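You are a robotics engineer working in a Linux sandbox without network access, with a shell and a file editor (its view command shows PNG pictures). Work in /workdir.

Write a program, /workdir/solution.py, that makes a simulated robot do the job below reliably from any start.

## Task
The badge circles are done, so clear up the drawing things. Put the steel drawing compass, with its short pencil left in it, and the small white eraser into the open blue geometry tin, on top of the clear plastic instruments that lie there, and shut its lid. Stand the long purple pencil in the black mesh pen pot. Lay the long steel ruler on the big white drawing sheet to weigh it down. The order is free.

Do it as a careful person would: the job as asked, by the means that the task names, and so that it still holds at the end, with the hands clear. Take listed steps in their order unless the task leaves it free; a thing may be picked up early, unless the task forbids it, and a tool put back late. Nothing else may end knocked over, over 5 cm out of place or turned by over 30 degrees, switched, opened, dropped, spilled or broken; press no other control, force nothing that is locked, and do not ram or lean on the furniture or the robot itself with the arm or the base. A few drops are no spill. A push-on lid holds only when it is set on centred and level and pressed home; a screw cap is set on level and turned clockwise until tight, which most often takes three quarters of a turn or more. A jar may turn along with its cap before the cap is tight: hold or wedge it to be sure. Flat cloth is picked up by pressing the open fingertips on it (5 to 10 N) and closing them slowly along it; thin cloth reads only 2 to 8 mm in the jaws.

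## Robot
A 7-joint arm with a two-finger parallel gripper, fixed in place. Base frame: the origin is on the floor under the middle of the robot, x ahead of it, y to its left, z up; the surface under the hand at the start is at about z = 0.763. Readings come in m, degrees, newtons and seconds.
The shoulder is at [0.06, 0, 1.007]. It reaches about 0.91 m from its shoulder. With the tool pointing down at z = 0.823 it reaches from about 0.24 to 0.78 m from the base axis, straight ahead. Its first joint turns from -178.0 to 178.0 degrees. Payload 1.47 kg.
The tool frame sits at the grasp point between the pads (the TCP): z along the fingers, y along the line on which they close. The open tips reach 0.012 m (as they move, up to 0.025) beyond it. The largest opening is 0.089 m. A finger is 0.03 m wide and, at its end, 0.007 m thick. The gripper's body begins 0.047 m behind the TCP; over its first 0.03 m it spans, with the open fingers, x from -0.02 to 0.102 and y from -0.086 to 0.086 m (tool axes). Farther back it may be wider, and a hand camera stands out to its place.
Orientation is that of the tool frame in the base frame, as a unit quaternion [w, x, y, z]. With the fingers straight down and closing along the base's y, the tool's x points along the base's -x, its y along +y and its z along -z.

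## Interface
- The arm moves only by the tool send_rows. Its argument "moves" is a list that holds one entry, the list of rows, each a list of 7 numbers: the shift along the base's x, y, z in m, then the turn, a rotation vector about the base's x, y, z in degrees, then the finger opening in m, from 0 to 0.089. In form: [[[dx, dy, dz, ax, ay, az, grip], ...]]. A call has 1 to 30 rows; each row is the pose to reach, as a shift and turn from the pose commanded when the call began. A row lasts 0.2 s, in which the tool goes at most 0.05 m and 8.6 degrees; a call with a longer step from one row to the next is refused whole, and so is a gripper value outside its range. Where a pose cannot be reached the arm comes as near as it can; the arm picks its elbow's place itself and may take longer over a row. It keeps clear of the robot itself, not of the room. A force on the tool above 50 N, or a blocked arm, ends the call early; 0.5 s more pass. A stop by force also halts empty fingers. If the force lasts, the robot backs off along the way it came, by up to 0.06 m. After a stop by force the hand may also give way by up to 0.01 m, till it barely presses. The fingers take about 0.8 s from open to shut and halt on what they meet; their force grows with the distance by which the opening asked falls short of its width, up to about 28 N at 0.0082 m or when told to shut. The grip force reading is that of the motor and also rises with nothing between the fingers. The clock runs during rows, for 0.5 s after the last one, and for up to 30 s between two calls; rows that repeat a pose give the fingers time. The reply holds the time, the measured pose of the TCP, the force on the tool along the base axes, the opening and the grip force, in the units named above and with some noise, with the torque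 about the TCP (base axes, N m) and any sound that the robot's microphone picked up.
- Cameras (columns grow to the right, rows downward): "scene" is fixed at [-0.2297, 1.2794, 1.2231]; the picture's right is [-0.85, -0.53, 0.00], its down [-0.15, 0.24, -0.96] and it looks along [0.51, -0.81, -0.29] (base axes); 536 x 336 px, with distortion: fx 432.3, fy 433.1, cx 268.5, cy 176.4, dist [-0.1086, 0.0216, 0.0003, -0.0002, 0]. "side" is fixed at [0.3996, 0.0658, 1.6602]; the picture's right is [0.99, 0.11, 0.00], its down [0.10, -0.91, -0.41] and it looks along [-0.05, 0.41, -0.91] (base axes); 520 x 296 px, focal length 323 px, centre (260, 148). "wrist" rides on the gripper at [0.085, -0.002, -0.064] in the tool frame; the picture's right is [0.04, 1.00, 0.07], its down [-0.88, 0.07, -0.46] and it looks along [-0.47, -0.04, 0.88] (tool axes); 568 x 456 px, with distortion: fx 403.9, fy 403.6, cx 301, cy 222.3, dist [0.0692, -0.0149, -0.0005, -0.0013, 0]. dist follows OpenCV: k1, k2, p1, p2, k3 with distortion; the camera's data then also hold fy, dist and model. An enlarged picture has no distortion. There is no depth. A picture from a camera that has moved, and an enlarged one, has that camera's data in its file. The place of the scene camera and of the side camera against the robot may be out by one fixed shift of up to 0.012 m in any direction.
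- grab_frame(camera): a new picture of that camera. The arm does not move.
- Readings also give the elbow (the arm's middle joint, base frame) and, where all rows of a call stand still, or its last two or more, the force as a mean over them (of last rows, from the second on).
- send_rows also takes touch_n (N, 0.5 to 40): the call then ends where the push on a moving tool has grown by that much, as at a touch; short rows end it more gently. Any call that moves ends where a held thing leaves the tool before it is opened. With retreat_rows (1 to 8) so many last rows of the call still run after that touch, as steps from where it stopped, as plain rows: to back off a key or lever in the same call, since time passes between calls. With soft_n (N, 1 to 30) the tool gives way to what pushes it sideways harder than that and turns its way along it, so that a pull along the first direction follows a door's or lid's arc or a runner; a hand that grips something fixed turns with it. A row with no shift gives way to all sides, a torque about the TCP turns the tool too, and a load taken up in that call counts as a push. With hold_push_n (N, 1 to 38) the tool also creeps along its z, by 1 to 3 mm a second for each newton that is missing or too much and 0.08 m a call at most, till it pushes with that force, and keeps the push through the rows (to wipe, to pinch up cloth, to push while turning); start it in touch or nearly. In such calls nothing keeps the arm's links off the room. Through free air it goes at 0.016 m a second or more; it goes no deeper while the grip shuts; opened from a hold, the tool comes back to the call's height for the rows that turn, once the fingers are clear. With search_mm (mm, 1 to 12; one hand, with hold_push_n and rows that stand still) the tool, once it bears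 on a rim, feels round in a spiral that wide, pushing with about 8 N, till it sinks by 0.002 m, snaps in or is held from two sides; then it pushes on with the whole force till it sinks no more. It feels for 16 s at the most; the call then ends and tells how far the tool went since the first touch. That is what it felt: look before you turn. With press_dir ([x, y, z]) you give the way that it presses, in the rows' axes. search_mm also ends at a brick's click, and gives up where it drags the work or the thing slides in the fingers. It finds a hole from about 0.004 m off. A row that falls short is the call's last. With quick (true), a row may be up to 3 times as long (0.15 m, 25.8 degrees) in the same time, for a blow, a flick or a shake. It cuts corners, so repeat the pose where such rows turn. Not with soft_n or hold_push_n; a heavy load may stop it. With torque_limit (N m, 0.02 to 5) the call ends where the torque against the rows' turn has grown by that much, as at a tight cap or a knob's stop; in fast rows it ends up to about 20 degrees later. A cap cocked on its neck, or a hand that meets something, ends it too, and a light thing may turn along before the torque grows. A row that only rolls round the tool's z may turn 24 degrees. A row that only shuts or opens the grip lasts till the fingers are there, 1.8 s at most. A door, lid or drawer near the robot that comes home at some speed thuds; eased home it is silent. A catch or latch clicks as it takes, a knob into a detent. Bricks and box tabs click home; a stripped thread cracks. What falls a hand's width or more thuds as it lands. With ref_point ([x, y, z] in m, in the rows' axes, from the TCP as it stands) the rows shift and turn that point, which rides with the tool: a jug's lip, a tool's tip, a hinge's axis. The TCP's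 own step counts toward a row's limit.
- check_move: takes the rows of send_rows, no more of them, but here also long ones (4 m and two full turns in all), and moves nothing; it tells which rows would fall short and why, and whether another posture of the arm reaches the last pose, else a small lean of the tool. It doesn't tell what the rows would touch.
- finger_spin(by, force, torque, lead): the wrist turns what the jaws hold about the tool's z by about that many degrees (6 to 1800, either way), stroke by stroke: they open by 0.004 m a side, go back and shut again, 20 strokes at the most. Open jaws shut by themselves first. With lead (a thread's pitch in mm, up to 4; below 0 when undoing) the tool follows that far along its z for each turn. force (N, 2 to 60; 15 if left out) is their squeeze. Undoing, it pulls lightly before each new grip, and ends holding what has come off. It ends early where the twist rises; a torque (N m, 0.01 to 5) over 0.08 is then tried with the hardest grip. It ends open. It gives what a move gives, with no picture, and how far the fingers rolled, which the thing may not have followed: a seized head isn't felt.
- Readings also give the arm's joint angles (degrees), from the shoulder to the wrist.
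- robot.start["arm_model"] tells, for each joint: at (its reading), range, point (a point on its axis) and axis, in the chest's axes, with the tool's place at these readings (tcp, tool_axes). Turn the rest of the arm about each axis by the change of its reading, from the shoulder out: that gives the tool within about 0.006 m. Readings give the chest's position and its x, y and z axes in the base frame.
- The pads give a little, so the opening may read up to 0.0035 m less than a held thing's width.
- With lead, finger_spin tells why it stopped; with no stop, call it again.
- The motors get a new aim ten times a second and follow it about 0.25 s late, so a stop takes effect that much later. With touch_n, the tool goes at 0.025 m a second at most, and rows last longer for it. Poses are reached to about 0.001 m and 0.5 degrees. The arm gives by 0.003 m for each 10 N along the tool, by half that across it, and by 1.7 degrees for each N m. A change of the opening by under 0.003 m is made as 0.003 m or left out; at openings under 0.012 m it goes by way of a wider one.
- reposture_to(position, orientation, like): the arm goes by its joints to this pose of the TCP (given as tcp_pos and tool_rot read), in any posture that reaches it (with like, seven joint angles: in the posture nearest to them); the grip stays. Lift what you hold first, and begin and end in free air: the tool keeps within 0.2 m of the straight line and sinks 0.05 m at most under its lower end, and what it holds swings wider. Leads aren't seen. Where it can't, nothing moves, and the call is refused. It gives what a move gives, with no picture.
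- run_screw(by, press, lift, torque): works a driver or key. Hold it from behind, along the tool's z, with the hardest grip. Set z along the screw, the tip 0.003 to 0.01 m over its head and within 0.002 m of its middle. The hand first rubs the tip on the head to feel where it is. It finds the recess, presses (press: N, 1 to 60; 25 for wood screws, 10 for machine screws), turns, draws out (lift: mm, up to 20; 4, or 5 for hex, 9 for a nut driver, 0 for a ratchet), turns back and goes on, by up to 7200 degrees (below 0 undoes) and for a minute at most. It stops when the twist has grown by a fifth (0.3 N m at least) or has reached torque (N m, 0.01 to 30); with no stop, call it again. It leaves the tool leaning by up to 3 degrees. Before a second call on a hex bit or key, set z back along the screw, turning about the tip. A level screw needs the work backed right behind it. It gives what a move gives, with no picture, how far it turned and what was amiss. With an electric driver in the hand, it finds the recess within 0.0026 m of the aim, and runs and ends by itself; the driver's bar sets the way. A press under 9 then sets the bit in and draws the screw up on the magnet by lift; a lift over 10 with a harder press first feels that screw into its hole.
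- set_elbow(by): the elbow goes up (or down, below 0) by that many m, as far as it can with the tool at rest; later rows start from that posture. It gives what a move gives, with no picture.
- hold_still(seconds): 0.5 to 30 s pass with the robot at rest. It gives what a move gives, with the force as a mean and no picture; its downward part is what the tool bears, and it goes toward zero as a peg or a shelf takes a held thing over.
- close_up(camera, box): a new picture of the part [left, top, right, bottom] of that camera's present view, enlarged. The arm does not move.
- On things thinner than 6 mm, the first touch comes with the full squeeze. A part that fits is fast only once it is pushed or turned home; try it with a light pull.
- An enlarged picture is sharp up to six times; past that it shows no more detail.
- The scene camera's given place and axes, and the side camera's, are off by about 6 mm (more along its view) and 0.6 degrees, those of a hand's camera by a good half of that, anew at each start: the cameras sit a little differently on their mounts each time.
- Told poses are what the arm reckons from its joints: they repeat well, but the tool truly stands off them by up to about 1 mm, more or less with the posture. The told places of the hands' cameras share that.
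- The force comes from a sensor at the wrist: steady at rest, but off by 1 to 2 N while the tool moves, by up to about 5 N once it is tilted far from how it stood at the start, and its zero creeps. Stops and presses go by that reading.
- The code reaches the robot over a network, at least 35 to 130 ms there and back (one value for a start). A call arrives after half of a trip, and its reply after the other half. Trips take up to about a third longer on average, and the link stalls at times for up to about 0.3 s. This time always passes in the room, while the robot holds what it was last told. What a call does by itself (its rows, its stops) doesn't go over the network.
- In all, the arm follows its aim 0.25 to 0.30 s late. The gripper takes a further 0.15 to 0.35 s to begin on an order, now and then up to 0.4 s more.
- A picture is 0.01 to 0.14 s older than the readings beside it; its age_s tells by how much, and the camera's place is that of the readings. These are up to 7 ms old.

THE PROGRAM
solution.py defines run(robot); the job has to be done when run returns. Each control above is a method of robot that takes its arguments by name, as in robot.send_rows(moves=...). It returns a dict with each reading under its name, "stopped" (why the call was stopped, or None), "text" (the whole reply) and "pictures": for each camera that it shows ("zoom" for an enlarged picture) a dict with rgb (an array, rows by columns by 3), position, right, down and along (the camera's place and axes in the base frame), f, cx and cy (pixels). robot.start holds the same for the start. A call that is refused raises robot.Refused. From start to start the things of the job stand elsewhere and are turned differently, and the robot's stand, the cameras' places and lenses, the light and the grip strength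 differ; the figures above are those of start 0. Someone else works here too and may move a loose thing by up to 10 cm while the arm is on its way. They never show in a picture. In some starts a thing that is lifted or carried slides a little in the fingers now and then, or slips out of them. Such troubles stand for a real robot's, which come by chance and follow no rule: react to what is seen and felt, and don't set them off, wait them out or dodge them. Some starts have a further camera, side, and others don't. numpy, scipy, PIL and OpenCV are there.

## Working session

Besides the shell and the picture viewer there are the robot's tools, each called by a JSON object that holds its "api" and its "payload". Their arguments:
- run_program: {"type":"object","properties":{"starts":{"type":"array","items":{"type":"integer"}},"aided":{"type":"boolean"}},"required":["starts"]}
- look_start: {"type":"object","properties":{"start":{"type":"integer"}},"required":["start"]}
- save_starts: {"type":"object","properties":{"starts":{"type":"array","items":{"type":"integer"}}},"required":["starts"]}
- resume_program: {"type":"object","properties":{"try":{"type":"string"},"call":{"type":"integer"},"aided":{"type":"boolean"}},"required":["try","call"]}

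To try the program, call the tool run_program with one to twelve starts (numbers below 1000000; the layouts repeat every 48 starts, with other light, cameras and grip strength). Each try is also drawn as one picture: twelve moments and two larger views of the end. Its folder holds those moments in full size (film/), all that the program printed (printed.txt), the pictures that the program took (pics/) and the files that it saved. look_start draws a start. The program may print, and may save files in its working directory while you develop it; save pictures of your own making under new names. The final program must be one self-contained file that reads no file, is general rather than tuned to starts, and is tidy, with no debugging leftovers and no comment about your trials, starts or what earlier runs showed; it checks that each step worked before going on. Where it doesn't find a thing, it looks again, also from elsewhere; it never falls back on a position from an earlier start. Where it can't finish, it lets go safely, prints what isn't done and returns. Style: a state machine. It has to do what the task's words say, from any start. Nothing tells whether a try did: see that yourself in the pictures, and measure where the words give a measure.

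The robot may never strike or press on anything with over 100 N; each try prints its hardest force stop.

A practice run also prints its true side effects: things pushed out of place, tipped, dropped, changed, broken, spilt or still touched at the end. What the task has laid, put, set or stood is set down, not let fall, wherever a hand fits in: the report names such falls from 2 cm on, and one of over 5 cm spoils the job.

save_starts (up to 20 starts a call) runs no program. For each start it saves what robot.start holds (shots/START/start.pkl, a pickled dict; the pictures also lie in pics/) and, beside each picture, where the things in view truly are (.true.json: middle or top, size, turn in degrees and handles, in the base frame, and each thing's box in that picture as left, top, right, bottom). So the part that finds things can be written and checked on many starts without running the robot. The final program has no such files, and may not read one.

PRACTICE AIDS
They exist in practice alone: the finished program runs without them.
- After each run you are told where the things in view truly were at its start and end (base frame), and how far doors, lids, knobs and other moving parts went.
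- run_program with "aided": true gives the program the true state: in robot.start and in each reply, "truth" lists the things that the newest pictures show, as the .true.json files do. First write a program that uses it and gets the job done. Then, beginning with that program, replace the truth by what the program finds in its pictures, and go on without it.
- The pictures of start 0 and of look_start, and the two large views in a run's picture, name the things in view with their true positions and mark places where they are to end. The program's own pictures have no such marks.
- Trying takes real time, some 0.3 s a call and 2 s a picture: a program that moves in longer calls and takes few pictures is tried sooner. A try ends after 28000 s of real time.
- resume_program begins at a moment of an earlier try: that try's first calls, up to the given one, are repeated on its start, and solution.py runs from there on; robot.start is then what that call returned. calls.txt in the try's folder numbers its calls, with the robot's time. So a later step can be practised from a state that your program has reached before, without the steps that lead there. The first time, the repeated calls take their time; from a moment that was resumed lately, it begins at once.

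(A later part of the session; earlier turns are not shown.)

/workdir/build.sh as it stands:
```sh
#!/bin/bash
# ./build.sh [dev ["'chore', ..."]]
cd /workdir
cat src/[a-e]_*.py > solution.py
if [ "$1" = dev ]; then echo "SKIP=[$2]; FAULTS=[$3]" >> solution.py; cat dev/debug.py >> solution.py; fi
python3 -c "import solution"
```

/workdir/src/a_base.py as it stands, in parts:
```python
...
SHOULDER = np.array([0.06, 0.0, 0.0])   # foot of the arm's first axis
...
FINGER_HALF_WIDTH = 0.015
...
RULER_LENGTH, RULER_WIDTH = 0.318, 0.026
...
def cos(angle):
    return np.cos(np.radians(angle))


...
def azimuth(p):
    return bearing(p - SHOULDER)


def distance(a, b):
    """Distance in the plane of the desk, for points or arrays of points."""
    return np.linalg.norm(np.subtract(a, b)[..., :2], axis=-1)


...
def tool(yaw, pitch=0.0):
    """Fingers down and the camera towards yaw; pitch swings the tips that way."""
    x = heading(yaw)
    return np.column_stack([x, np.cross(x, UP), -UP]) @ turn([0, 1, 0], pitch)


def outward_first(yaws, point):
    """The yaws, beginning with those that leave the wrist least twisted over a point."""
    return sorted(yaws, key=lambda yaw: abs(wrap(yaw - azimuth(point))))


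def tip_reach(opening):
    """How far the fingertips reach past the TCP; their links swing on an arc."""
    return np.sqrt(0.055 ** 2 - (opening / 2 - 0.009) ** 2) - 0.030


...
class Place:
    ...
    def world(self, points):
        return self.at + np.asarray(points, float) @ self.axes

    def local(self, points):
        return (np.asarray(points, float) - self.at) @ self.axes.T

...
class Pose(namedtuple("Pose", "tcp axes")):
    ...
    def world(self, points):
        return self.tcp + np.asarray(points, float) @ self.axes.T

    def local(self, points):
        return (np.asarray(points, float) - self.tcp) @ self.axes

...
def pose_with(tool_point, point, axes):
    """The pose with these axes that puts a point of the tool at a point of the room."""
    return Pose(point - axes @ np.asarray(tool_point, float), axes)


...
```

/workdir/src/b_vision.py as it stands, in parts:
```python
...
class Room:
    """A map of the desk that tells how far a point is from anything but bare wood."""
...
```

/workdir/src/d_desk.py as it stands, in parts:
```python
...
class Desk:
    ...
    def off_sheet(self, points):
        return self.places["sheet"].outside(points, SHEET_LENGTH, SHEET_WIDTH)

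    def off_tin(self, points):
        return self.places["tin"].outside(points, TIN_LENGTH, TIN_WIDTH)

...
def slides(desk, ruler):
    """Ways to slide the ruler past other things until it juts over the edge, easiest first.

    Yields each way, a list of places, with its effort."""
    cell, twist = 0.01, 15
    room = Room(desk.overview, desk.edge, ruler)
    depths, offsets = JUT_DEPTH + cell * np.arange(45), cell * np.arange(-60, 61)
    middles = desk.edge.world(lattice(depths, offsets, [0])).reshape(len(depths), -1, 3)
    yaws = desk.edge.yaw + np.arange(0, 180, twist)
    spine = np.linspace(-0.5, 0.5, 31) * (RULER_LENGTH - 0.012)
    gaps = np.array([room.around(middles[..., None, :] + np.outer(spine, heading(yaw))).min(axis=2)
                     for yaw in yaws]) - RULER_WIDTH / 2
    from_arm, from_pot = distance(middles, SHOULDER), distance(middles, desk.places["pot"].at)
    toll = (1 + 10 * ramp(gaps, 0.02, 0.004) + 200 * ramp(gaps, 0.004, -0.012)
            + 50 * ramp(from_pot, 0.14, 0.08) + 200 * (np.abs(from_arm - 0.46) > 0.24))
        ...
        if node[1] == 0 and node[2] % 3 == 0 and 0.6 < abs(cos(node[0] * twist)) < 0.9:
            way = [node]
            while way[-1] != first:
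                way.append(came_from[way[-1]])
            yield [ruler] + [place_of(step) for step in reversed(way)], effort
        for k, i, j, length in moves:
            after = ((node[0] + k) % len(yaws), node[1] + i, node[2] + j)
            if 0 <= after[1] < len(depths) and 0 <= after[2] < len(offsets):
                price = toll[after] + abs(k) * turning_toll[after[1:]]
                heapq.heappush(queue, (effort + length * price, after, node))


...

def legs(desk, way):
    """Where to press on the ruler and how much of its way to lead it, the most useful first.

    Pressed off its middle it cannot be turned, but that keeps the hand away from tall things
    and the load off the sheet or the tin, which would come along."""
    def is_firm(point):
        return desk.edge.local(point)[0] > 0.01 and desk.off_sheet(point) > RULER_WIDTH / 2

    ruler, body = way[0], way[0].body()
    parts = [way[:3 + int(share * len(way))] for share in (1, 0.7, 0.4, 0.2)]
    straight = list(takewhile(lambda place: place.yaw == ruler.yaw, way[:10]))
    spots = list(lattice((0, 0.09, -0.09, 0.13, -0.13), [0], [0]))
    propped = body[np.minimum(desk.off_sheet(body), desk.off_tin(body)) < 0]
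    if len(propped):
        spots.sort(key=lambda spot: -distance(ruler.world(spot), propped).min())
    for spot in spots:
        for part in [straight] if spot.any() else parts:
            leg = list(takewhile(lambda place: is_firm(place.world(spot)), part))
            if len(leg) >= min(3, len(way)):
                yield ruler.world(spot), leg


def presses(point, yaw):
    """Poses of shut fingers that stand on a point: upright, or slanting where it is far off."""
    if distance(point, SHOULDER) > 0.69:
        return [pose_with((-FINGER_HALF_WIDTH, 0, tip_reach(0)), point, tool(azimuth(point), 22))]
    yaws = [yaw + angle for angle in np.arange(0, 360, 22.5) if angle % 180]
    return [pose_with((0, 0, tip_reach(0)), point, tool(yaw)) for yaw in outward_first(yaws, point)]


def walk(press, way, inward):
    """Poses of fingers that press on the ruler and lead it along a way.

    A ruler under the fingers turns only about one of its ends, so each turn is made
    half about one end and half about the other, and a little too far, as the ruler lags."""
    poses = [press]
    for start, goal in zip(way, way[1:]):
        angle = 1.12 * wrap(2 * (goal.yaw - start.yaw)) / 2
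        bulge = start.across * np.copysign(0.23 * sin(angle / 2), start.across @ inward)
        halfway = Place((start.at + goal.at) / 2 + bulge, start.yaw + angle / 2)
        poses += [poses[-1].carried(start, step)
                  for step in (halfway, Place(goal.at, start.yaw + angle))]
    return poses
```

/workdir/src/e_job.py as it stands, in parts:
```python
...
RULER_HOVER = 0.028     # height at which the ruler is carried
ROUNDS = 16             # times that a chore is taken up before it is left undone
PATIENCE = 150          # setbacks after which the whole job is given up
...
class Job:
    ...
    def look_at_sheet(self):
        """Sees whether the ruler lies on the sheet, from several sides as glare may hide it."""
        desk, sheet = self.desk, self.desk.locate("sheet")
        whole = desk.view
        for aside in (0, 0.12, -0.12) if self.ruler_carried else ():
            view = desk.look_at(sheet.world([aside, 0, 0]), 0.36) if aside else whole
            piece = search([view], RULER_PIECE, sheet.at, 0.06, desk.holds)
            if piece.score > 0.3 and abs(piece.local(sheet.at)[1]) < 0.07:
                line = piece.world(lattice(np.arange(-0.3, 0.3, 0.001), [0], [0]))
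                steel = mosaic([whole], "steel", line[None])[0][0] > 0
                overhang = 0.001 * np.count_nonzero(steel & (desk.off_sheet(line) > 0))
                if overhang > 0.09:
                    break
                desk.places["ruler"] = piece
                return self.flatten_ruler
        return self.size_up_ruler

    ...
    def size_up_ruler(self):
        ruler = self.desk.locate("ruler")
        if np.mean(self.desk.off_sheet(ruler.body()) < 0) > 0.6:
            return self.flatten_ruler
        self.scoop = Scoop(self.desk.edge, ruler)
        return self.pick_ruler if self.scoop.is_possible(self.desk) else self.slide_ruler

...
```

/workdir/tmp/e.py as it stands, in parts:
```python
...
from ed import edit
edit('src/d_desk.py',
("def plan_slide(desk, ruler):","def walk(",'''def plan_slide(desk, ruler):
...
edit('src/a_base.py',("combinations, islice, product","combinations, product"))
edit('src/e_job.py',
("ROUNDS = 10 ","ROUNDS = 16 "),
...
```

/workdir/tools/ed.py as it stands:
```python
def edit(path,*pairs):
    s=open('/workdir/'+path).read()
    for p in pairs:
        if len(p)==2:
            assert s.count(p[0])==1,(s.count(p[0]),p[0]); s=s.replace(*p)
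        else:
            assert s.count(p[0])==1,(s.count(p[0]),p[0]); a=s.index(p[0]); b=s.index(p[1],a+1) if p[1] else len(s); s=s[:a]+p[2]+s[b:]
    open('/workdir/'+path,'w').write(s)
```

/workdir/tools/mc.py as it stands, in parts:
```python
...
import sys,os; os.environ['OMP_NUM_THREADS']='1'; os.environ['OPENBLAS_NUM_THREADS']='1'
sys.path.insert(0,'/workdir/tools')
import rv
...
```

```bash
cd /workdir; grep -v '   \. ' runs/047_start270/log.txt | sed -n '/STATE look_at_sheet/,$p' | head -70; cd tools; timeout 500 python3 pl.py 047_start270 245
```

```text
[149 297s] STATE look_at_sheet ruler
[149 297s]  overview sheet at [0.7282 0.2512] yaw 92 err 1.1mm 0d score 0.89 seen 0.99
[153 304s]  seek look_at_sheet sheet at [0.7283 0.251 ] yaw 91 err 0.9mm -0d score 0.93 seen 1.00
[153 304s] STATE size_up_ruler ruler
[153 304s]  overview ruler at [ 0.4283 -0.0881] yaw 106 err 1.1mm 0d score 0.47 seen 1.00
[156 313s]  seek size_up_ruler ruler at [ 0.4285 -0.0884] yaw 106 err 0.7mm 0d score 0.88 seen 1.00
[156 313s] STATE slide_ruler ruler
[181 348s]  confirm ruler at [ 0.4279 -0.0882] yaw 106 err 1.4mm 0d score 0.58 seen 0.61 known off 1
[181 348s]  misfit 0 known off 1 tilt 25 yaw to ruler 70
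[188 367s] STATE choose ruler
[188 367s] STATE look_at_sheet ruler
[191 375s]  seek look_at_sheet sheet at [0.7283 0.2507] yaw 91 err 0.7mm -0d score 0.93 seen 1.00
[191 375s] STATE size_up_ruler ruler
[194 382s]  seek size_up_ruler ruler at [ 0.3951 -0.1856] yaw 129 err 2.4mm -0d score 0.84 seen 1.00
[195 382s] STATE pick_ruler ruler
[198 388s]  confirm ruler at [ 0.3956 -0.1862] yaw 129 err 1.6mm -0d score 0.29 seen 0.39 known off 2
[202 395s] MOVED steel ruler [-0.008 -0.004  0.011] now [0.389, -0.191, 0.773] tcp [0.3187, -0.1009, 0.7713] last seen at call 201
[204 400s] STATE lay_ruler ruler
[206 400s]    unreachable would fall short: row 4 (row 4: the arm is stretched; short by 0.013 m and 0.0 degrees; another posture of the arm reaches the last pose)
[209 409s] PRINT ruler: the arm was stopped in row 5: the held thing left the tool; the commanded pose is now the measured one
[209 409s] STATE recover ruler
[211 411s] STATE choose ruler
[211 411s] STATE look_at_sheet ruler
[215 420s]  seek look_at_sheet sheet at [0.7282 0.2511] yaw 91 err 0.8mm -0d score 0.81 seen 1.00
[221 429s] STATE size_up_ruler ruler
[224 433s]  seek size_up_ruler ruler at [0.6278 0.2894] yaw 83 err 1.3mm -0d score 0.59 seen 1.00
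[227 436s]  seek size_up_ruler ruler at [0.628  0.2895] yaw 83 err 1.1mm -0d score 0.50 seen 1.00
[227 436s] STATE slide_ruler ruler
[253 465s]    unreachable would fall short: row 4, 5, 6 (row 4: the arm would meet the robot's body; short by 0.052 m and 32.0 degrees; another posture of the arm reaches the l
[274 465s]    unreachable would fall short: row 4, 5, 6 (row 4: the arm would meet the robot's body; short by 0.05 m and 31.0 degrees; another posture of the arm reaches the la
[279 465s]    unreachable would fall short: row 4, 5, 6 (row 4: the arm would meet the robot's body; short by 0.051 m and 31.0 degrees; another posture of the arm reaches the l
[282 465s]    unreachable would fall short: row 4, 5 (row 4: the arm would meet the robot's body; short by 0.017 m and 10.0 degrees; another posture of the arm reaches the last
[347 465s]    unreachable would fall short: row 6, 7 (row 6: the arm is stretched; short by 0.011 m and 6.0 degrees; another posture of the arm reaches the last pose)
[350 465s]    unreachable would fall short: row 4, 5, 6 (row 4: the arm would meet the robot's body; short by 0.013 m and 8.0 degrees; another posture of the arm reaches the la
[384 465s]    unreachable would fall short: row 4, 5, 6 (row 4: the arm would meet the robot's body; short by 0.043 m and 31.0 degrees; another posture of the arm reaches the l
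[387 465s]    unreachable would fall short: row 4, 5, 6 (row 4: the arm would meet the robot's body; short by 0.044 m and 31.0 degrees; another posture of the arm reaches the l
[389 465s]    unreachable would fall short: row 4, 5 (row 4: the arm would meet the robot's body; short by 0.034 m and 25.0 degrees; another posture of the arm reaches the last
[394 465s]    unreachable would fall short: row 4, 5, 6 (row 4: the arm would meet the robot's body; short by 0.03 m and 23.0 degrees; another posture of the arm reaches the la
[397 465s]    unreachable would fall short: row 5, 6 (row 5: joint 4, 5, 7 at its end (1 is at the shoulder); short by 0.05 m and 0.0 degrees; another posture of the arm reache
[398 465s]    unreachable would fall short: row 4, 5, 6 (row 4: joint 4 at its end (1 is at the shoulder); short by 0.031 m and 23.0 degrees; another posture of the arm reaches
[399 465s]    unreachable would fall short: row 5 (row 5: the arm would meet the robot's body; short by 0.026 m and 19.0 degrees; another posture of the arm reaches the last po
[456 465s]    unreachable would fall short: row 6, 7, 8 (row 6: the arm is stretched; short by 0.023 m and 12.0 degrees; another posture of the arm reaches the last pose)
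[473 465s]    unreachable would fall short: row 5 (row 5: the arm would meet the robot's body; short by 0.026 m and 0.0 degrees; another posture of the arm reaches the last pos
[490 465s]    unreachable would fall short: row 5, 6, 7 (row 5: the arm would meet the robot's body; short by 0.026 m and 17.0 degrees; another posture of the arm reaches the l
[491 465s]    unreachable would fall short: row 4, 5, 6 (row 4: the arm would meet the robot's body; short by 0.028 m and 18.0 degrees; another posture of the arm reaches the l
[492 465s]    unreachable would fall short: row 5, 6, 7 (row 5: the arm would meet the robot's body; short by 0.024 m and 15.0 degrees; another posture of the arm reaches the l
[498 465s]    unreachable would fall short: row 5 (row 5: joint 4 at its end (1 is at the shoulder); short by 0.022 m and 16.0 degrees; another posture of the arm reaches the l
[499 465s]    unreachable would fall short: row 6, 7 (row 6: the arm is stretched; short by 0.004 m and 3.0 degrees; another posture of the arm reaches the last pose)
[512 465s]    unreachable would fall short: row 4, 5, 6 (row 4: the arm would meet the robot's body; short by 0.034 m and 20.0 degrees; another posture of the arm reaches the l
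[517 465s]    unreachable would fall short: row 5, 6, 7 (row 5: the arm would meet the robot's body; short by 0.022 m and 14.0 degrees; another posture of the arm reaches the l
[518 465s]    unreachable would fall short: row 5, 6, 7 (row 5: the arm would meet the robot's body; short by 0.022 m and 17.0 degrees; another posture of the arm reaches the l
[521 465s]    unreachable would fall short: row 5, 6, 7 (row 5: the arm would meet the robot's body; short by 0.02 m and 16.0 degrees; another posture of the arm reaches the la
[530 465s]    unreachable would fall short: row 6, 7, 8 (row 6: the arm is stretched; short by 0.012 m and 7.0 degrees; another posture of the arm reaches the last pose)
[545 465s]    unreachable would fall short: row 5, 6, 7 (row 5: the arm would meet the robot's body; short by 0.018 m and 14.0 degrees; another posture of the arm reaches the l
[548 465s]    unreachable would fall short: row 5 (row 5: the arm would meet the robot's body; short by 0.01 m and 7.0 degrees; another posture of the arm reaches the last pose
[549 465s]    unreachable would fall short: row 6, 7, 8 (row 6: the arm is stretched; short by 0.016 m and 11.0 degrees; no clear posture reaches the last pose from here; it do
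[554 465s]    unreachable would fall short: row 4, 5, 6 (row 4: the arm would meet the robot's body; short by 0.056 m and 37.0 degrees; another posture of the arm reaches the l
[565 465s]    unreachable would fall short: row 4, 5, 6 (row 4: the arm would meet the robot's body; short by 0.036 m and 21.0 degrees; another posture of the arm reaches the l
[568 465s]    unreachable would fall short: row 6, 7 (row 6: joint 5 at its end (1 is at the shoulder); short by 0.045 m and 0.0 degrees; another posture of the arm reaches the
[569 465s]    unreachable would fall short: row 5, 6, 7 (row 5: the arm would meet the robot's body; short by 0.02 m and 12.0 degrees; another posture of the arm reaches the la
[577 465s]    unreachable would fall short: row 6, 7, 8 (row 6: the arm is stretched; short by 0.025 m and 15.0 degrees; no clear posture reaches the last pose from here; it do
[578 465s]    unreachable would fall short: row 4, 5, 6 (row 4: the arm would meet the robot's body; short by 0.045 m and 34.0 degrees; another posture of the arm reaches the l
[588 465s]    unreachable would fall short: row 6, 7 (row 6: the arm is stretched; short by 0.004 m and 2.0 degrees; another posture of the arm reaches the last pose)
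[589 465s]    unreachable would fall short: row 5, 6, 7 (row 5: the arm would meet the robot's body; short by 0.016 m and 12.0 degrees; another posture of the arm reaches the l
[592 465s]    unreachable would fall short: row 6, 7 (row 6: joint 5 at its end (1 is at the shoulder); short by 0.042 m and 1.0 degrees; another posture of the arm reaches the
[594 465s]    unreachable would fall short: row 6, 7, 8 (row 6: the arm is stretched; short by 0.027 m and 20.0 degrees; no clear posture reaches the last pose from here; it do
[599 465s]    unreachable would fall short: row 6, 7 (row 6: joint 5 at its end (1 is at the shoulder); short by 0.037 m and 0.0 degrees; another posture of the arm reaches the
[607 465s]    unreachable would fall short: row 6, 7, 8 (row 6: the arm is stretched; short by 0.039 m and 25.0 degrees; no clear posture reaches the last pose from here; it do
[611 465s]    unreachable would fall short: row 6, 7, 8 (row 6: the arm is stretched; short by 0.018 m and 11.0 degrees; another posture of the arm reaches the last pose)
[616 465s]    unreachable would fall short: row 6, 7, 8 (row 6: the arm is stretched; short by 0.038 m and 28.0 degrees; no clear posture reaches the last pose from here; it do
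tin [ 0.167 -0.16   0.   ] 98.90373834700284
pot [0.066 0.342 0.   ] -0.8626289028767307
compass [ 0.168 -0.102  0.   ] 277.7118888411129
eraser [ 0.179 -0.221  0.   ] 7.71067415075189
pencil [0.066 0.342 0.   ] -3.3198895905732946
pencil's top [0.051 0.379 0.098] -3.1325861698880715
sheet [0.388 0.211 0.   ] 87.92780749634372
ruler [0.29  0.255 0.   ] 79.50684887696428
[(290, 255, 80), (292, 250, 80), (282, 240, 80), (272, 230, 80), (272, 220, 80), (272, 210, 80), (272, 200, 80), (262, 190, 80), (252, 180, 80), (242, 170, 80), (232, 170, 80), (222, 170, 80), (212, 170, 80), (202, 170, 80), (202, 170, 60), (192, 170, 60), (182, 170, 60), (172, 170, 60), (162, 170, 60), (162, 170, 45), (152, 170, 45), (142, 170, 45), (132, 170, 45), (122, 170, 45), (112, 170, 45), (102, 170, 45), (92, 170, 45), (82, 170, 45), (72, 170, 45), (62, 170, 45), (52, 170, 45), (42, 170, 45), (32, 180, 45)]
```

View /workdir/tmp/m.png

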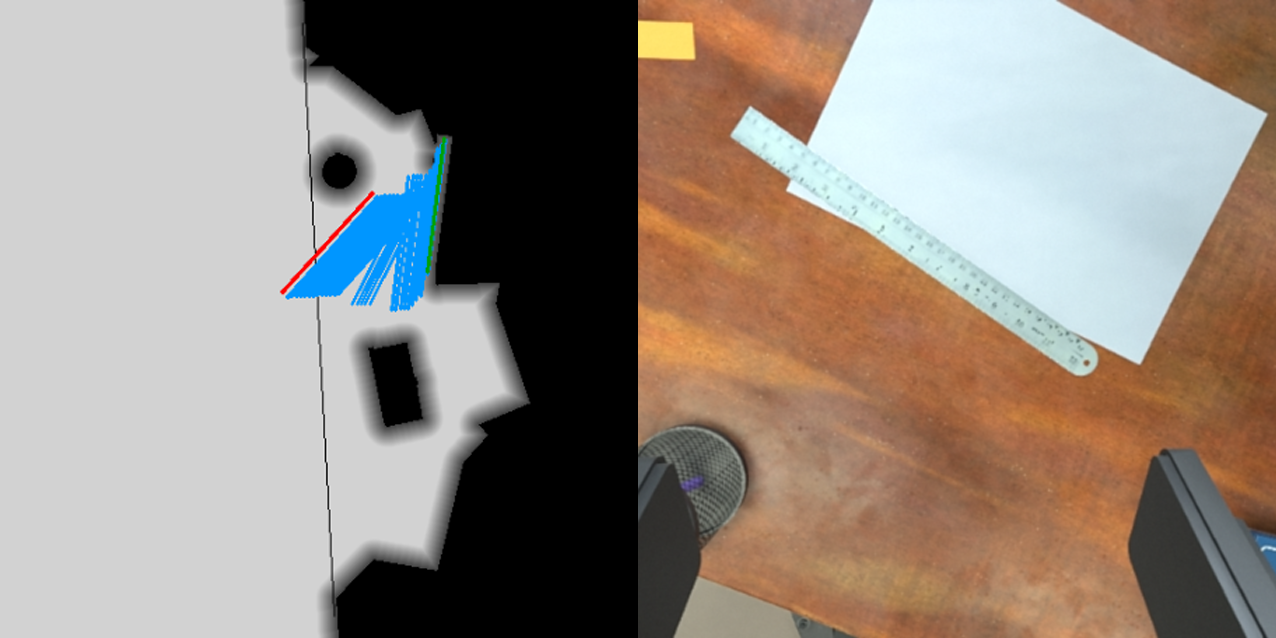

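```bash
cd /workdir; cp -r src src_bak_047; cat > /tmp/e1.py <<'EOF'
import sys; sys.path.insert(0,'/workdir/tools')
from ed import edit
edit('src/d_desk.py',
("    room = Room(desk.overview, desk.edge, ruler)\n", "    room = Room(desk.overview + [desk.view], desk.edge, ruler)\n    room.gaps = np.minimum(room.gaps, desk.off_sheet(room.grid).clip(0))\n"),
("                price = toll[after] + abs(k) * turning_toll[after[1:]]\n",
 "                price = max(toll[node], toll[after]) + abs(k) * turning_toll[after[1:]]\n"),
("def legs(desk, way):", "def presses(", '''def legs(desk, way):
    """Where to press on the ruler and how much of its way to lead it, the most useful first.

    Pressed off its middle it cannot be turned, but that keeps the hand away from tall things
    and the load off the sheet or the tin, which would come along. The wrist allows for less
    than a quarter turn in one leg."""
    def is_firm(point):
        return desk.edge.local(point)[0] > 0.01 and desk.off_sheet(point) > RULER_WIDTH / 2

    ruler, body = way[0], way[0].body()
    way = list(takewhile(lambda place: abs(place.along @ ruler.along) > cos(80), way))
    parts = [way[:3 + int(share * len(way))] for share in (1, 0.7, 0.4, 0.2)]
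    straight = list(takewhile(lambda place: place.yaw == ruler.yaw, way[:10]))
    offsets = [0, 0.09, -0.09, 0.135, -0.135]
    propped = body[np.minimum(desk.off_sheet(body), desk.off_tin(body)) < 0]
    if len(propped):
        offsets.sort(key=lambda offset: -distance(ruler.world([offset, 0, 0]), propped).min())
    for aside, offset in product((0, 0.013, -0.013), offsets):
        spot = [offset, aside, 0]
        for part in [straight] if any(spot) else parts:
            leg = list(takewhile(lambda place: is_firm(place.world(spot)), part))
            if len(leg) >= min(3, len(way)):
                yield ruler.world(spot), leg


'''))
edit('src/e_job.py',
("ROUNDS = 16 ", "ROUNDS = 24 "),
("overhang > 0.09:", "overhang > 0.075:"),
("< 0) > 0.6:", "< 0) > 0.75:"))
EOF
python3 /tmp/e1.py && ./build.sh dev && cd tools && timeout 500 python3 pl.py 047_start270 245;  cat /tmp/bash_jobs.1000/3b83684b961f/stdout | tail -14 | cut -c1-400
```

```text
tin [ 0.167 -0.16   0.   ] 98.90373834700284
pot [0.066 0.342 0.   ] -0.8626289028767307
compass [ 0.168 -0.102  0.   ] 277.7118888411129
eraser [ 0.179 -0.221  0.   ] 7.71067415075189
pencil [0.066 0.342 0.   ] -3.3198895905732946
pencil's top [0.051 0.379 0.098] -3.1325861698880715
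sheet [0.388 0.211 0.   ] 87.92780749634372
ruler [0.29  0.255 0.   ] 79.50684887696428
[(290, 255, 80), (292, 250, 80), (282, 250, 80), (272, 250, 80), (262, 250, 80), (252, 250, 80), (242, 250, 80), (232, 250, 80), (222, 250, 80), (212, 250, 80), (202, 240, 80), (192, 230, 80), (182, 220, 80), (172, 210, 80), (162, 200, 80), (152, 190, 80), (142, 180, 80), (132, 170, 80), (122, 160, 80), (122, 160, 60), (122, 160, 45), (112, 150, 45), (102, 150, 45), (92, 150, 45), (82, 150, 45), (72, 150, 45), (62, 150, 45), (52, 150, 45), (42, 150, 45), (32, 150, 45)]
0.135 10 [33]
0.135 10 [33]
-0.135 10 [12, 35, -10, 57, -33, -55, 102, -78, 125, 147, -123, 170, -145, -168]
-0.09 10 [12, 35, -10, 57, -33, -55, 102, -78, 125, 147, -123, 170, -145, -168]
0.135 10 [32]
[219 424s] STATE flatten_ruler ruler
[220 424s]    unreachable would fall short: row 2, 3, 4 (row 2: the arm is stretched; short by 0.009 m and 0.0 degrees; another posture of the arm reaches the last pose)
[221 424s]    unreachable would fall short: row 3, 4 (row 3: the arm is stretched; short by 0.013 m and 0.0 degrees; another posture of the arm reaches the last pose)
[222 424s]    unreachable would fall short: row 2, 3 (row 2: the arm is stretched; short by 0.05 m and 1.0 degrees; another posture of the arm reaches the last pose)
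[222 424s] PRINT ruler: the hand cannot pass over it
[222 424s] STATE recover ruler
[223 426s]    . send_rows 1  [0.3856, 0.6081, 1.1083] w 0.0888 f [0.6, 0.8, -0.4]   q [61, 22, 2, 76, -1, 54, 1]  
[223 426s] STATE choose ruler
```

```bash
cd /workdir; kill -- -$(cat /tmp/bash_jobs.1000/3b83684b961f/pid); cat > /tmp/e1.py <<'EOF'
import sys; sys.path.insert(0,'/workdir/tools')
from ed import edit
edit('src/d_desk.py',
("    if distance(point, SHOULDER) > 0.69:", "def walk(", '''    if distance(point, SHOULDER) < 0.69:
        yaws = [yaw + angle for angle in np.arange(0, 360, 22.5) if angle % 180]
        for yaw in outward_first(yaws, point):
            yield pose_with((0, 0, tip_reach(0)), point, tool(yaw))
    if distance(point, SHOULDER) > 0.64:
        for pitch in (22, 38):
            yield pose_with((-FINGER_HALF_WIDTH, 0, tip_reach(0)), point,
                            tool(azimuth(point), pitch))


'''))
EOF
python3 /tmp/e1.py && ./build.sh dev "'compass','eraser','lid'" "'slipped'"; cat build.sh; cat dev/debug.py; sed -n 205,215p runs/047_start270/calls.txt
```

```text
#!/bin/bash
# ./build.sh [dev ["'chore', ..."]]
cd /workdir
cat src/[a-e]_*.py > solution.py
if [ "$1" = dev ]; then echo "SKIP=[$2]; FAULTS=[$3]" >> solution.py; cat dev/debug.py >> solution.py; fi
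python3 -c "import solution"


# ===== development harness (not part of the solution) =====
import pickle as _pk, time as _tm, functools as _ft
np.set_printoptions(precision=4, suppress=True, linewidth=200)
_LOG=open('log.txt','w'); _D=[]; _TR={}; _ST={'state':'', 'n':0, 't':0}
def _log(*a): print(f"[{_ST['n']} {_ST['t']:.0f}s]",*a,file=_LOG,flush=True)
class _Robot:
    def __init__(s,r): s._r=r; s.start=r.start; s.Refused=r.Refused; s._note(r.start)
    def _note(s,o):
        for t in o.get('truth',[]) or []:
            k=t['name']+('_top' if 'top' in t else ''); old=_TR.get(k); _TR[k]=t
            if old and 'centre' in t and k in('drawing compass','eraser','long pencil','steel ruler','pen pot','geometry tin','drawing sheet'):
                d=np.subtract(t['centre'],old['centre']); job=_ST.get('job')
                if np.linalg.norm(d)>0.006 and not (job and job.chore in k and (job.held or _ST['state'] in('slide_ruler',))): _log('MOVED',k,d,'now',t['centre'],'tcp',o.get('tcp_pos'),'last seen at call',old['_n'])
            t['_n']=_ST['n']
    def __getattr__(s,k):
        f=getattr(s._r,k)
        def g(**kw):
            _ST['n']+=1
            job=_ST.get('job'); key=job and job.held and 'drop '+job.chore; drop=k=='send_rows' and key in _F and _ST['state'] in('lay_in_tin','lay_ruler','stand_pencil')
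            if drop:
                _F.remove(key); rows=kw['moves'][0]; rows=rows[:max(1,int(len(rows)*_RNG.uniform(*{'pencil':(0,0.15),'ruler':(0.4,0.8)}.get(job.chore,(0,1)))))]
                f(moves=[rows]); f(moves=[[[0]*6+[0.05]]]); kw=dict(moves=[[[0]*7]]); _ST['n']+=2; _log('PRINT FAULT',key)
            o=f(**kw)
            if drop: o['stopped']='stopped: the held thing left the tool'
            s._note(o); _ST['t']=o.get('t',_ST['t'])
            if k=='check_move' and 'would fall short' in o: _log('   unreachable',o['text'][:150])
            if 'tcp_pos' in o: _log('   .',k,len(kw.get('moves',[[]])[0]),kw.get('touch_n',''),o['tcp_pos'],'w',o['grip_width'],'f',o['force'],o['wrist_torque'] if _inhand(o) else '',_inhand(o),'q',[round(q) for q in o['joint angles']],(o.get('stopped') or '')[:70],[l for l in o['text'].split('\n') if 'heard' in l] or '')
            return o
        return g
def _inhand(o):
    job=_ST.get('job')
    if not (job and job.held): return ''
    R=Rotation.from_quat(np.roll(o['tool_rot'],-1)).as_matrix()
    t=_TR.get({'compass':'drawing compass','eraser':'eraser','pencil':'long pencil','ruler':'steel ruler'}[job.chore])
    return 'in hand '+str(np.round((np.array(t['centre'])-o['tcp_pos'])@R*1000))+('' if t['_n']==_ST['n'] else 'OLD')
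def _truth(k):
    T=_TR
    try:
        if k=='compass': return np.array(T['compass head']['centre']),T['drawing compass']['yaw']+71.5
        if k=='sheet': c=np.array(T['drawing sheet']['own_corners']); return c.mean(0),bearing(c[1]-c[0])
        t=T[{'tin':'geometry tin inside_top','eraser':'eraser','pencil':'long pencil','ruler':'steel ruler','pot':'pen pot_top'}[k]]
        return np.array(t.get('centre',t.get('top'))),t['yaw']
    except KeyError: return np.zeros(3),0
def _err(k,p):
    c,y=_truth(k); per=(p.shape.period if p.shape else 0) or 1e-9
    return f"{k} at {p.at[:2]} yaw {p.yaw:.0f} err {distance(p.at,c)*1000:.1f}mm {(p.yaw-y+per/2)%per-per/2:.0f}d score {p.score:.2f} seen {p.seen:.2f}"
def _wrap(cls,name,after=None,before=None):
    f=getattr(cls,name)
    @_ft.wraps(f)
    def g(self,*a,**k):
        if before: before(self,*a)
        r=f(self,*a,**k)
        if after: after(self,r,*a)
        return r
    setattr(cls,name,g)
def _snap(arm,P):
    _D.append(dict(tag=_ST['state'],sub=_ST.get('sub'),n=_ST['n'],P=dict(P,rgb=cv2.imencode('.png',P['rgb'])[1]),p=arm.pose.tcp,R=arm.pose.axes,w=arm.opening,truth=dict(_TR),known={k:(p.at,p.yaw) for k,p in _ST['job'].desk.places.items()}))
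_wrap(Arm,'picture',_snap)
_wrap(Desk,'seek',lambda s,r,k,*a:_log(' seek',_ST['state'],_err(k,r)))
_wrap(Desk,'spot_in_overview',lambda s,r,k,*a:_log(' overview',_err(k,r)))
_wrap(Desk,'locate',None,lambda s,k,*a:_ST.update(sub='locate '+k))
_wrap(Desk,'note',lambda s,r,k,*a:k=='tin' and _log(' lid',s.lid,_TR.get('geometry tin lid',{}).get('now')))
_wrap(Desk,'survey',lambda s,r:_log(' survey z',round(s.z,4),_TR.get('drawing sheet',{}).get('top_z'),s.optics.shift*1000,np.degrees(s.optics.twist),s.optics.white,'edge',s.edge.at@s.edge.along,s.edge.yaw))
_loc=Desk.locate
def _locate(s,k):
    p=_loc(s,k); key='move '+k; st=_ST['state']; job=_ST['job']
    if key in _F and k in('compass','eraser','pencil') or (key in _F and k=='ruler' and _RNG.random()<0.5) or ('move lid' in _F and st=='shut_lid'):
        _F.remove('move lid' if k=='tin' else key); p=_shift(s,k)
    if k=='ruler' and 'along ruler' in _F:
        _F.remove('along ruler'); d=_RNG.choice([-1,1])*_RNG.uniform(0.03,0.08); _log('PRINT FAULT along',d); p=s.places[k]=Place(p.world([d,0,0]),p.yaw,p.shape,p.score)
    return p
_mis=lengthwise_misfit
def lengthwise_misfit(v,r,e):
    m=_mis(v,r,e); a=_ST['job'].arm.pose.axes; _log(' misfit',round(m*1000),'known off',round(distance(r.at,_truth('ruler')[0])*1000),'tilt',round(np.degrees(np.arccos(min(1,-a[2,2])))),'yaw to ruler',round((bearing(a[:,0])-r.yaw)%180)); return m
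def _shift(s,k):
    p=s.places[k]; d=heading(_RNG.uniform(0,360))*_RNG.uniform(0.02,0.09); _log('PRINT FAULT move',k,d)
    s.places[k]=Place(p.at+d,p.yaw+_RNG.uniform(-15,15),p.shape,p.score); return s.places[k]
Desk.locate=_locate
def _held(j,r,*a):
    k={'ruler':'sheet','pencil':'pot'}.get(j.chore,'tin')
    if 'move '+k in _F and (j.chore!='compass' or _RNG.random()<0.5): _F.remove('move '+k); _shift(j.desk,k)
_wrap(Job,'hold',_held)
_chk=Job.check_hold
def _check(j):
    if 'aside '+j.chore in _F: _F.remove('aside '+j.chore); raise Setback('FAULT aside')
    _chk(j)
Job.check_hold=_check
_conf=Desk.confirm
def _confirm(s,k,*a):
    _ST['sub']='confirm '+k
    try: return _conf(s,k,*a)
    finally: _ST['sub']=None; _log(' confirm',_err(k,fit([s.view],s.places[k])),'known off',round(distance(s.places[k].at,_truth(k)[0])*1000))
Desk.confirm=_confirm
for _n in [n for n in vars(Job) if n not in('__init__','run') and callable(getattr(Job,n)) and getattr(Job,n).__code__.co_argcount==1 and n not in ('forget_load','check_hold','hold')]:
    _wrap(Job,_n,None,lambda s,_n=_n:(_ST.update(state=_n,sub=None),_log('STATE',_n,s.chore)))
_F=[]
_size=Job.size_up_ruler
def _push(j):
    if 'push ruler' not in _F or ('push late' in _F and not _ST.get('slid')): _ST['slid']=1; return _size(j)
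    _F.remove('push ruler'); desk,arm=j.desk,j.arm; r=desk.locate('ruler'); desk.sweep(0.45,(47,15,-17,-49)); desk.look_at(r.at,0.42)
    room=Room(desk.overview,desk.edge,r); spine=r.world(lattice(np.linspace(-.155,.155,41),[0],[0])); opts=[]
    for i in range(400):
        d=heading(_RNG.uniform(0,360))*_RNG.uniform(0.05,0.10)
        gaps=[room.around(spine+d*s).min()-0.013 for s in np.linspace(0.3,1,12)]
        if min(gaps)<0.001 or desk.edge.local(r.at+d)[0]<0.03: continue
        for off,yaw in product((0,0.09,-0.09,0.13,-0.13),outward_first(r.yaw+np.arange(0,360,45),r.at)[:6]):
            p=pose_with((0,0,tip_reach(0)),r.world([off,0,0]),tool(yaw)); P=[p.shifted(d*s) for s in (0,.5,1)]
            if desk.is_clear(P,0) and min(desk.edge.local(q.tcp)[0] for q in P)>0.02: opts.append((gaps[-1]+0.2*distance(r.at+d,desk.places['pot'].at),i,P,d)); break
        if len(opts)>=8: break
    for _,_,P,d in sorted(opts):
        if arm.reaches(*P):
            _log('PRINT FAULT push',d); arm.set_grip(0); desk.travel(P[0].raised(HOVER)); j.touch_down(P[0],0.007,3); arm.rise(-0.005); arm.move(arm.pose.shifted(d),step=0.0075); arm.rise(0.04); break
    return j.choose
Job.size_up_ruler=_push
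def run(robot):
    global _RNG
    _RNG=np.random.default_rng(int(abs(np.sum(robot.start['pictures'].get('wrist',{}).get('position',1)))*1e5))
    for group in FAULTS: _F.append(str(_RNG.choice(group.split('|'))))
    t0=_tm.time(); job=_ST['job']=Job(_Robot(robot))
    import builtins
    globals()['print']=lambda *a,**k:(builtins.print(*a,**k) if k else (builtins.print(f"[{_ST['n']} {_ST['state']}]",*[str(x)[:130] for x in a]),_log('PRINT',*a)))
    job.done|=set(SKIP)
    if 'slipped' in _F: job.ruler_carried=job.arm.felt_slip=True; job.desk.places['pencil']=Place(np.zeros(3),0)
    try: job.run()
    finally:
        _pk.dump(dict(views=_D,optics=vars(job.desk.optics)),open('data.pkl','wb')); _log('END',job.done,dict(job.rounds),'real',round(_tm.time()-t0),'cpu',round(_tm.process_time()))
205 400.4 s check_move
206 400.7 s check_move
207 400.9 s check_move
208 407.7 s send_rows
209 409.3 s send_rows
210 410.2 s send_rows
211 411.2 s send_rows
212 417.1 s send_rows
213 419.5 s reposture_to
214 420.5 s send_rows
215 420.7 s grab_frame
```

{"api": "resume_program", "payload": {"try": "047_start270", "call": 211, "aided": true}}

```text
start 270: the program ran to its end; ended at 808 s after 224 calls; force stops 0; side effects: none; picture: runs/048_start270/film.png
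truly, at the start (base frame, m): drawing compass middle [0.727, -0.002, 0.767], turned -83.0 degrees; geometry tin inside top [0.528, -0.131, 0.764], turned 102.0 degrees; eraser middle [0.705, -0.154, 0.768], turned 139.0 degrees; geometry tin lid middle [0.471, -0.143, 0.83], turned to 103.9 degrees (shut 0.0, open 115.0); long pencil middle [0.546, 0.101, 0.765], turned 132.0 degrees; pen pot top [0.401, 0.365, 0.766], turned -86.0 degrees; steel ruler middle [0.429, -0.089, 0.762], turned -74.0 degrees; drawing sheet middle [0.729, 0.251, 0.762], its own corners [[0.62, 0.396, 0.762], [0.628, 0.099, 0.762], [0.838, 0.105, 0.762], [0.83, 0.402, 0.762]], 100% lying open; set square middle [0.517, -0.079, 0.764], turned 102.0 degrees; geometry tin middle [0.528, -0.131, 0.773], turned 102.0 degrees; protractor middle [0.536, -0.169, 0.764], turned 104.0 degrees; pen pot middle [0.401, 0.365, 0.811], turned -86.0 degrees; compass head middle [0.692, 0.017, 0.767], turned to 11.8 degrees (shut 0.0, open 48.0)
truly, at the end (base frame, m): drawing compass middle [0.523, -0.116, 0.77], turned -150.0 degrees; geometry tin inside top [0.528, -0.131, 0.764], turned 102.0 degrees; eraser middle [0.544, -0.192, 0.771], turned -168.0 degrees; geometry tin lid middle [0.531, -0.131, 0.784], turned to -0.0 degrees (shut 0.0, open 115.0); long pencil middle [0.384, 0.378, 0.835], turned 115.0 degrees; pen pot top [0.39, 0.365, 0.766], turned -92.0 degrees; steel ruler middle [0.739, 0.246, 0.763], turned -118.0 degrees; drawing sheet middle [0.73, 0.251, 0.762], its own corners [[0.624, 0.398, 0.762], [0.627, 0.101, 0.762], [0.837, 0.103, 0.762], [0.834, 0.4, 0.762]], 100% lying open; pen pot middle [0.39, 0.365, 0.811], turned -92.0 degrees
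truly, parts that move: geometry tin lid turns from 0 (shut) to 115 (open) degrees: 103.9 at the start, -0 to 110.4 on the way, -0 at the end; compass head turns from 0 (shut) to 48 (open) degrees: 11.8 at the start, 11.8 to 11.8 on the way, 11.8 at the end; right table drawer slides from 0 (shut) to 300 (open) mm: 0 at the start, 0 to 0 on the way, 0 at the end; compass needle leg turns from 6 (shut) to 90 (open) degrees: 23.6 at the start, 23.6 to 23.6 on the way, 23.6 at the end; compass clamp nut turns from 0 (shut) to 180 (open) degrees: 0 at the start, 0 to 0 on the way, 0 at the end; left table drawer slides from 0 (shut) to 300 (open) mm: 0 at the start, 0 to 0 on the way, 0 at the end; glue stick knob turns from 0 (shut) to 180 (open) degrees: -0 at the start, -0 to -0 on the way, -0 at the end
```

```bash
cd /workdir; grep -v '   \. ' runs/048_start270/log.txt | grep -v unreach | cut -c1-200 | tail -70; grep MOVED runs/047_start270/log.txt
```

```text
[0 0s] STATE choose None
[0 0s] STATE survey survey
[21 444s]  overview sheet at [0.732  0.2496] yaw 91 err 3.3mm -0d score 0.76 seen 0.99
[21 444s]  overview tin at [ 0.5287 -0.1337] yaw 102 err 2.8mm -0d score 0.73 seen 1.00
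[21 444s]  lid 0 -0.0
[21 444s]  overview pot at [0.4027 0.3634] yaw 0 err 2.3mm -0d score 0.59 seen 1.00
[30 481s]  survey z 0.7617 0.762 [-4.2863 -0.2528  1.9302] [ 0.1762 -0.127   0.094 ] [0.9184 1.022  1.0597] edge 0.35300000000000015 3.104572886128204
[30 481s] STATE tick_off survey
[30 481s] STATE choose survey
[30 481s] STATE look_in_pot pencil
[34 495s]  seek look_in_pot pot at [0.4002 0.3645] yaw 2 err 0.9mm -0d score 0.72 seen 1.00
[34 495s] STATE tick_off pencil
[34 495s] STATE choose pencil
[34 495s] STATE look_at_sheet ruler
[34 495s]  overview sheet at [0.7282 0.2514] yaw 91 err 0.9mm 0d score 0.78 seen 0.99
[37 501s]  seek look_at_sheet sheet at [0.7285 0.2509] yaw 91 err 0.5mm -0d score 0.81 seen 1.00
[43 510s] STATE size_up_ruler ruler
[43 510s]  overview ruler at [0.6282 0.2899] yaw 83 err 1.3mm -0d score 0.46 seen 1.00
[46 516s]  seek size_up_ruler ruler at [0.6281 0.2895] yaw 83 err 1.0mm -0d score 0.49 seen 1.00
[49 520s]  seek size_up_ruler ruler at [0.628  0.2898] yaw 83 err 1.3mm -0d score 0.47 seen 1.00
[52 524s]  seek size_up_ruler ruler at [0.6279 0.2894] yaw 83 err 1.1mm -0d score 0.55 seen 1.00
[52 524s] STATE slide_ruler ruler
[78 563s]  confirm ruler at [0.6281 0.2883] yaw 83 err 1.2mm -0d score 0.21 seen 0.25 known off 1
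[78 563s]  misfit 0 known off 1 tilt 18 yaw to ruler 137
[84 577s] STATE choose ruler
[84 577s] STATE look_at_sheet ruler
[87 584s]  seek look_at_sheet sheet at [0.7295 0.251 ] yaw 91 err 0.0mm -0d score 0.91 seen 1.00
[93 592s] STATE size_up_ruler ruler
[96 596s]  seek size_up_ruler ruler at [0.589  0.2814] yaw 98 err 1.0mm 0d score 0.86 seen 1.00
[96 596s] STATE slide_ruler ruler
[122 634s]  confirm ruler at [0.5891 0.2819] yaw 98 err 1.3mm 0d score 0.53 seen 0.60 known off 1
[122 634s]  misfit 0 known off 1 tilt 25 yaw to ruler 110
[128 649s] MOVED long pencil [-0.004 -0.01  -0.008] now [0.386, 0.376, 0.835] tcp [0.4418, 0.17, 0.7867] last seen at call 127
[128 649s] MOVED pen pot [-0.008 -0.001  0.   ] now [0.393, 0.364, 0.811] tcp [0.4418, 0.17, 0.7867] last seen at call 127
[130 662s] STATE choose ruler
[130 662s] STATE look_at_sheet ruler
[133 668s]  seek look_at_sheet sheet at [0.7299 0.2507] yaw 91 err 0.6mm -0d score 0.93 seen 1.00
[139 677s] STATE size_up_ruler ruler
[142 682s]  seek size_up_ruler ruler at [0.392  0.1757] yaw 78 err 1.3mm 0d score 0.85 seen 1.00
[142 682s] STATE slide_ruler ruler
[168 718s]  confirm ruler at [0.3915 0.1747] yaw 78 err 1.5mm 0d score 0.52 seen 0.58 known off 1
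[168 718s]  misfit 0 known off 1 tilt 25 yaw to ruler 133
[175 735s] STATE choose ruler
[175 735s] STATE look_at_sheet ruler
[178 741s]  seek look_at_sheet sheet at [0.73   0.2509] yaw 91 err 0.5mm -0d score 0.93 seen 1.00
[184 750s] STATE size_up_ruler ruler
[187 755s]  seek size_up_ruler ruler at [0.3774 0.1425] yaw 55 err 0.8mm 0d score 0.86 seen 1.00
[188 755s] STATE pick_ruler ruler
[191 761s]  confirm ruler at [0.3774 0.1421] yaw 55 err 0.6mm 0d score 0.32 seen 0.39 known off 1
[195 768s] MOVED steel ruler [ 0.001 -0.001  0.011] now [0.379, 0.141, 0.773] tcp [0.3116, 0.0563, 0.7744] last seen at call 194
[197 773s] STATE lay_ruler ruler
[203 780s]  confirm sheet at [0.7301 0.2511] yaw 91 err 0.4mm 0d score 0.20 seen 0.20 known off 0
[219 800s] STATE choose ruler
[219 800s] STATE look_at_sheet ruler
[223 807s]  seek look_at_sheet sheet at [0.7302 0.2509] yaw 90 err 0.5mm -0d score 0.93 seen 1.00
[223 807s] STATE flatten_ruler ruler
[223 807s] STATE tick_off ruler
[223 807s] STATE choose ruler
[223 807s] STATE withdraw ruler
[224 808s] END {'eraser', 'compass', 'survey', 'pencil', 'lid', 'ruler'} {'survey': 1, 'pencil': 1, 'ruler': 5} real 401 cpu 41
[202 395s] MOVED steel ruler [-0.008 -0.004  0.011] now [0.389, -0.191, 0.773] tcp [0.3187, -0.1009, 0.7713] last seen at call 201
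```

```bash
cd /workdir; sed -n '/^\[96 /,/^\[131 /p' runs/048_start270/log.txt | cut -c1-190 | tail -22; cd tools; timeout 500 python3 pl.py 048_start270 113
```

```text
[109 616s]    . send_rows 2  [0.3208, -0.2692, 1.2158] w 0.0887 f [-0.2, -0.4, 0.5]   q [-29, -38, -10, 119, -10, 71, 8]  
[111 622s]    . send_rows 25  [0.5229, 0.2465, 1.0846] w 0.0887 f [0.8, -0.8, 0.8]   q [9, -12, 18, 121, 6, 43, -4]  
[112 624s]    . reposture_to 0  [0.5225, 0.2464, 1.0849] w 0.0887 f [-0.1, -0.4, 0.6]   q [26, -12, 1, 121, 0, 43, 0]  
[113 625s]    . send_rows 2  [0.5229, 0.246, 1.085] w 0.0887 f [0.0, -0.4, 0.8]   q [26, -12, 1, 121, 0, 43, 0]  
[118 629s]    . send_rows 1  [0.5229, 0.246, 1.085] w 0.0 f [0.0, -0.6, 1.0]   q [26, -12, 1, 121, 0, 43, 0]  
[120 633s]    . send_rows 13  [0.5882, 0.2818, 0.822] w 0.0 f [-0.1, -0.2, 0.7]   q [35, 43, 2, 79, -25, 72, 16]  
[121 634s]    . send_rows 2  [0.5883, 0.2817, 0.8223] w 0.0 f [0.1, -0.5, 0.9]   q [35, 43, 2, 79, -25, 72, 16]  
[122 634s]  confirm ruler at [0.5891 0.2819] yaw 98 err 1.3mm 0d score 0.53 seen 0.60 known off 1
[122 634s]  misfit 0 known off 1 tilt 25 yaw to ruler 110
[123 636s]    . send_rows 4  [0.589, 0.2821, 0.8219] w 0.0 f [-0.2, -0.1, 0.8]   q [19, 34, 11, 94, -8, 52, 2]  
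[124 637s]    . send_rows 6 5 [0.5897, 0.2804, 0.7975] w 0.0 f [0.2, -0.6, 0.6]   q [19, 37, 11, 95, -8, 49, 2]  
[125 641s]    . send_rows 25 3 [0.5898, 0.2807, 0.787] w 0.0 f [-0.6, -0.6, 1.3]   q [19, 38, 10, 95, -8, 48, 2] stopped in row 15: the force on the tool changed by as much as was ask 
[126 642s]    . send_rows 1  [0.5906, 0.281, 0.7867] w 0.0 f [-1.8, -1.2, 7.8]   q [19, 38, 10, 95, -8, 48, 2]  
[127 649s]    . send_rows 30  [0.5313, 0.2243, 0.7869] w 0.0 f [1.4, 1.6, 7.1]   q [20, 25, 6, 117, -4, 38, 20]  
[128 649s] MOVED long pencil [-0.004 -0.01  -0.008] now [0.386, 0.376, 0.835] tcp [0.4418, 0.17, 0.7867] last seen at call 127
[128 649s] MOVED pen pot [-0.008 -0.001  0.   ] now [0.393, 0.364, 0.811] tcp [0.4418, 0.17, 0.7867] last seen at call 127
[128 655s]    . send_rows 30  [0.4418, 0.17, 0.7867] w 0.0 f [-2.6, 1.3, 10.1]   q [21, 9, 3, 140, 0, 31, 35]  
[129 660s]    . send_rows 21  [0.3799, 0.1677, 0.7864] w 0.0 f [2.8, -0.3, 8.7]   q [25, 0, 3, 152, 0, 27, 54]  
[130 662s]    . send_rows 5  [0.3758, 0.1672, 0.8218] w 0.0 f [0.1, -0.4, 0.7]   q [25, -6, 3, 151, 1, 35, 53]  
[130 662s] STATE choose ruler
[130 662s] STATE look_at_sheet ruler
[131 667s]    . send_rows 19  [0.6593, 0.225, 1.1056] w 0.0887 f [-0.2, -0.3, 0.5]   q [21, 11, 0, 92, 0, 50, 0]  
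pencil [-0.353  0.    -0.762] -3.104572886128204
tin [ 0.168 -0.162  0.001] 98.52547216372692
pot [0.066 0.342 0.   ] -1.2777157274401012
pencil's top [0.051 0.379 0.098] -3.104572886128204
sheet [0.389 0.211 0.   ] 88.21633691963298
ruler [0.25  0.249 0.   ] 95.3658748663143
[(250, 249, 95), (252, 250, 95), (242, 250, 95), (232, 240, 95), (222, 230, 95), (212, 220, 95), (212, 220, 75), (202, 210, 75), (192, 200, 75), (182, 190, 75), (172, 180, 75), (172, 180, 60), (162, 180, 60), (152, 180, 60), (142, 180, 60), (132, 180, 60), (122, 180, 60), (112, 170, 60), (102, 160, 60), (92, 150, 60), (92, 150, 45), (82, 150, 45), (72, 150, 45), (62, 150, 45), (52, 150, 45), (42, 150, 45), (32, 150, 45)]
0.0 27 [28, 5, 50, -17, 73, -40, -62, 118, 140, -107, 163, -130, -175, -152]
0.0 21 [28, 5, 50, -17, 73, -40, -62, 118, 140, -107, 163, -130, -175, -152]
0.0 13 [28, 5, 50, -17, 73, -40, -62, 118, 140, -107, 163, -130, -175, -152]
0.0 8 [28, 5, 50, -17, 73, -40, -62, 118, 140, -107, 163, -130, -175, -152]
0.09 6 [28, 50, 5, 73, -17, -40, 118, -62, -107, -130]
-0.09 6 [5, 28, -17, 50, -40, 73, -62, 118, -107, 140, -130, 163, -152, -175]
0.135 6 [28, 50, 5, 73, -17, -40, 118, -62, -107]
-0.135 6 [5, 28, -17, 50, -40, 73, -62, 118, -107, 140, -130, 163, -152, -175]
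-0.0 6 [28, 5, 50, -17, 73, -40, -62, 118, 140, -107, 163, -130, -175, -152]
0.09 6 [28, 50, 5, 73, -17, -40, -62, -107, -130]
-0.09 6 [28, 5, 50, -17, 73, -40, -62, 118, 140, -107, 163, -130, -175, -152]
0.135 6 [28, 50, 5, 73, -17, -40, 118, -62, -107]
-0.135 6 [5, 28, -17, 50, -40, 73, -62, 118, -107, 140, -130, 163, -152, -175]
0.0 6 [28, 5, 50, -17, 73, -40, -62, 118, 140, -107, 163, -130, -175, -152]
0.09 6 [28, 50, 5, 73, -17, -40, 118, -62, -107, -130, -152, 32, 32]
0.135 6 [28, 50, 5, 73, -17, -40, 118, -62, 140, -107, -130, 36]
```

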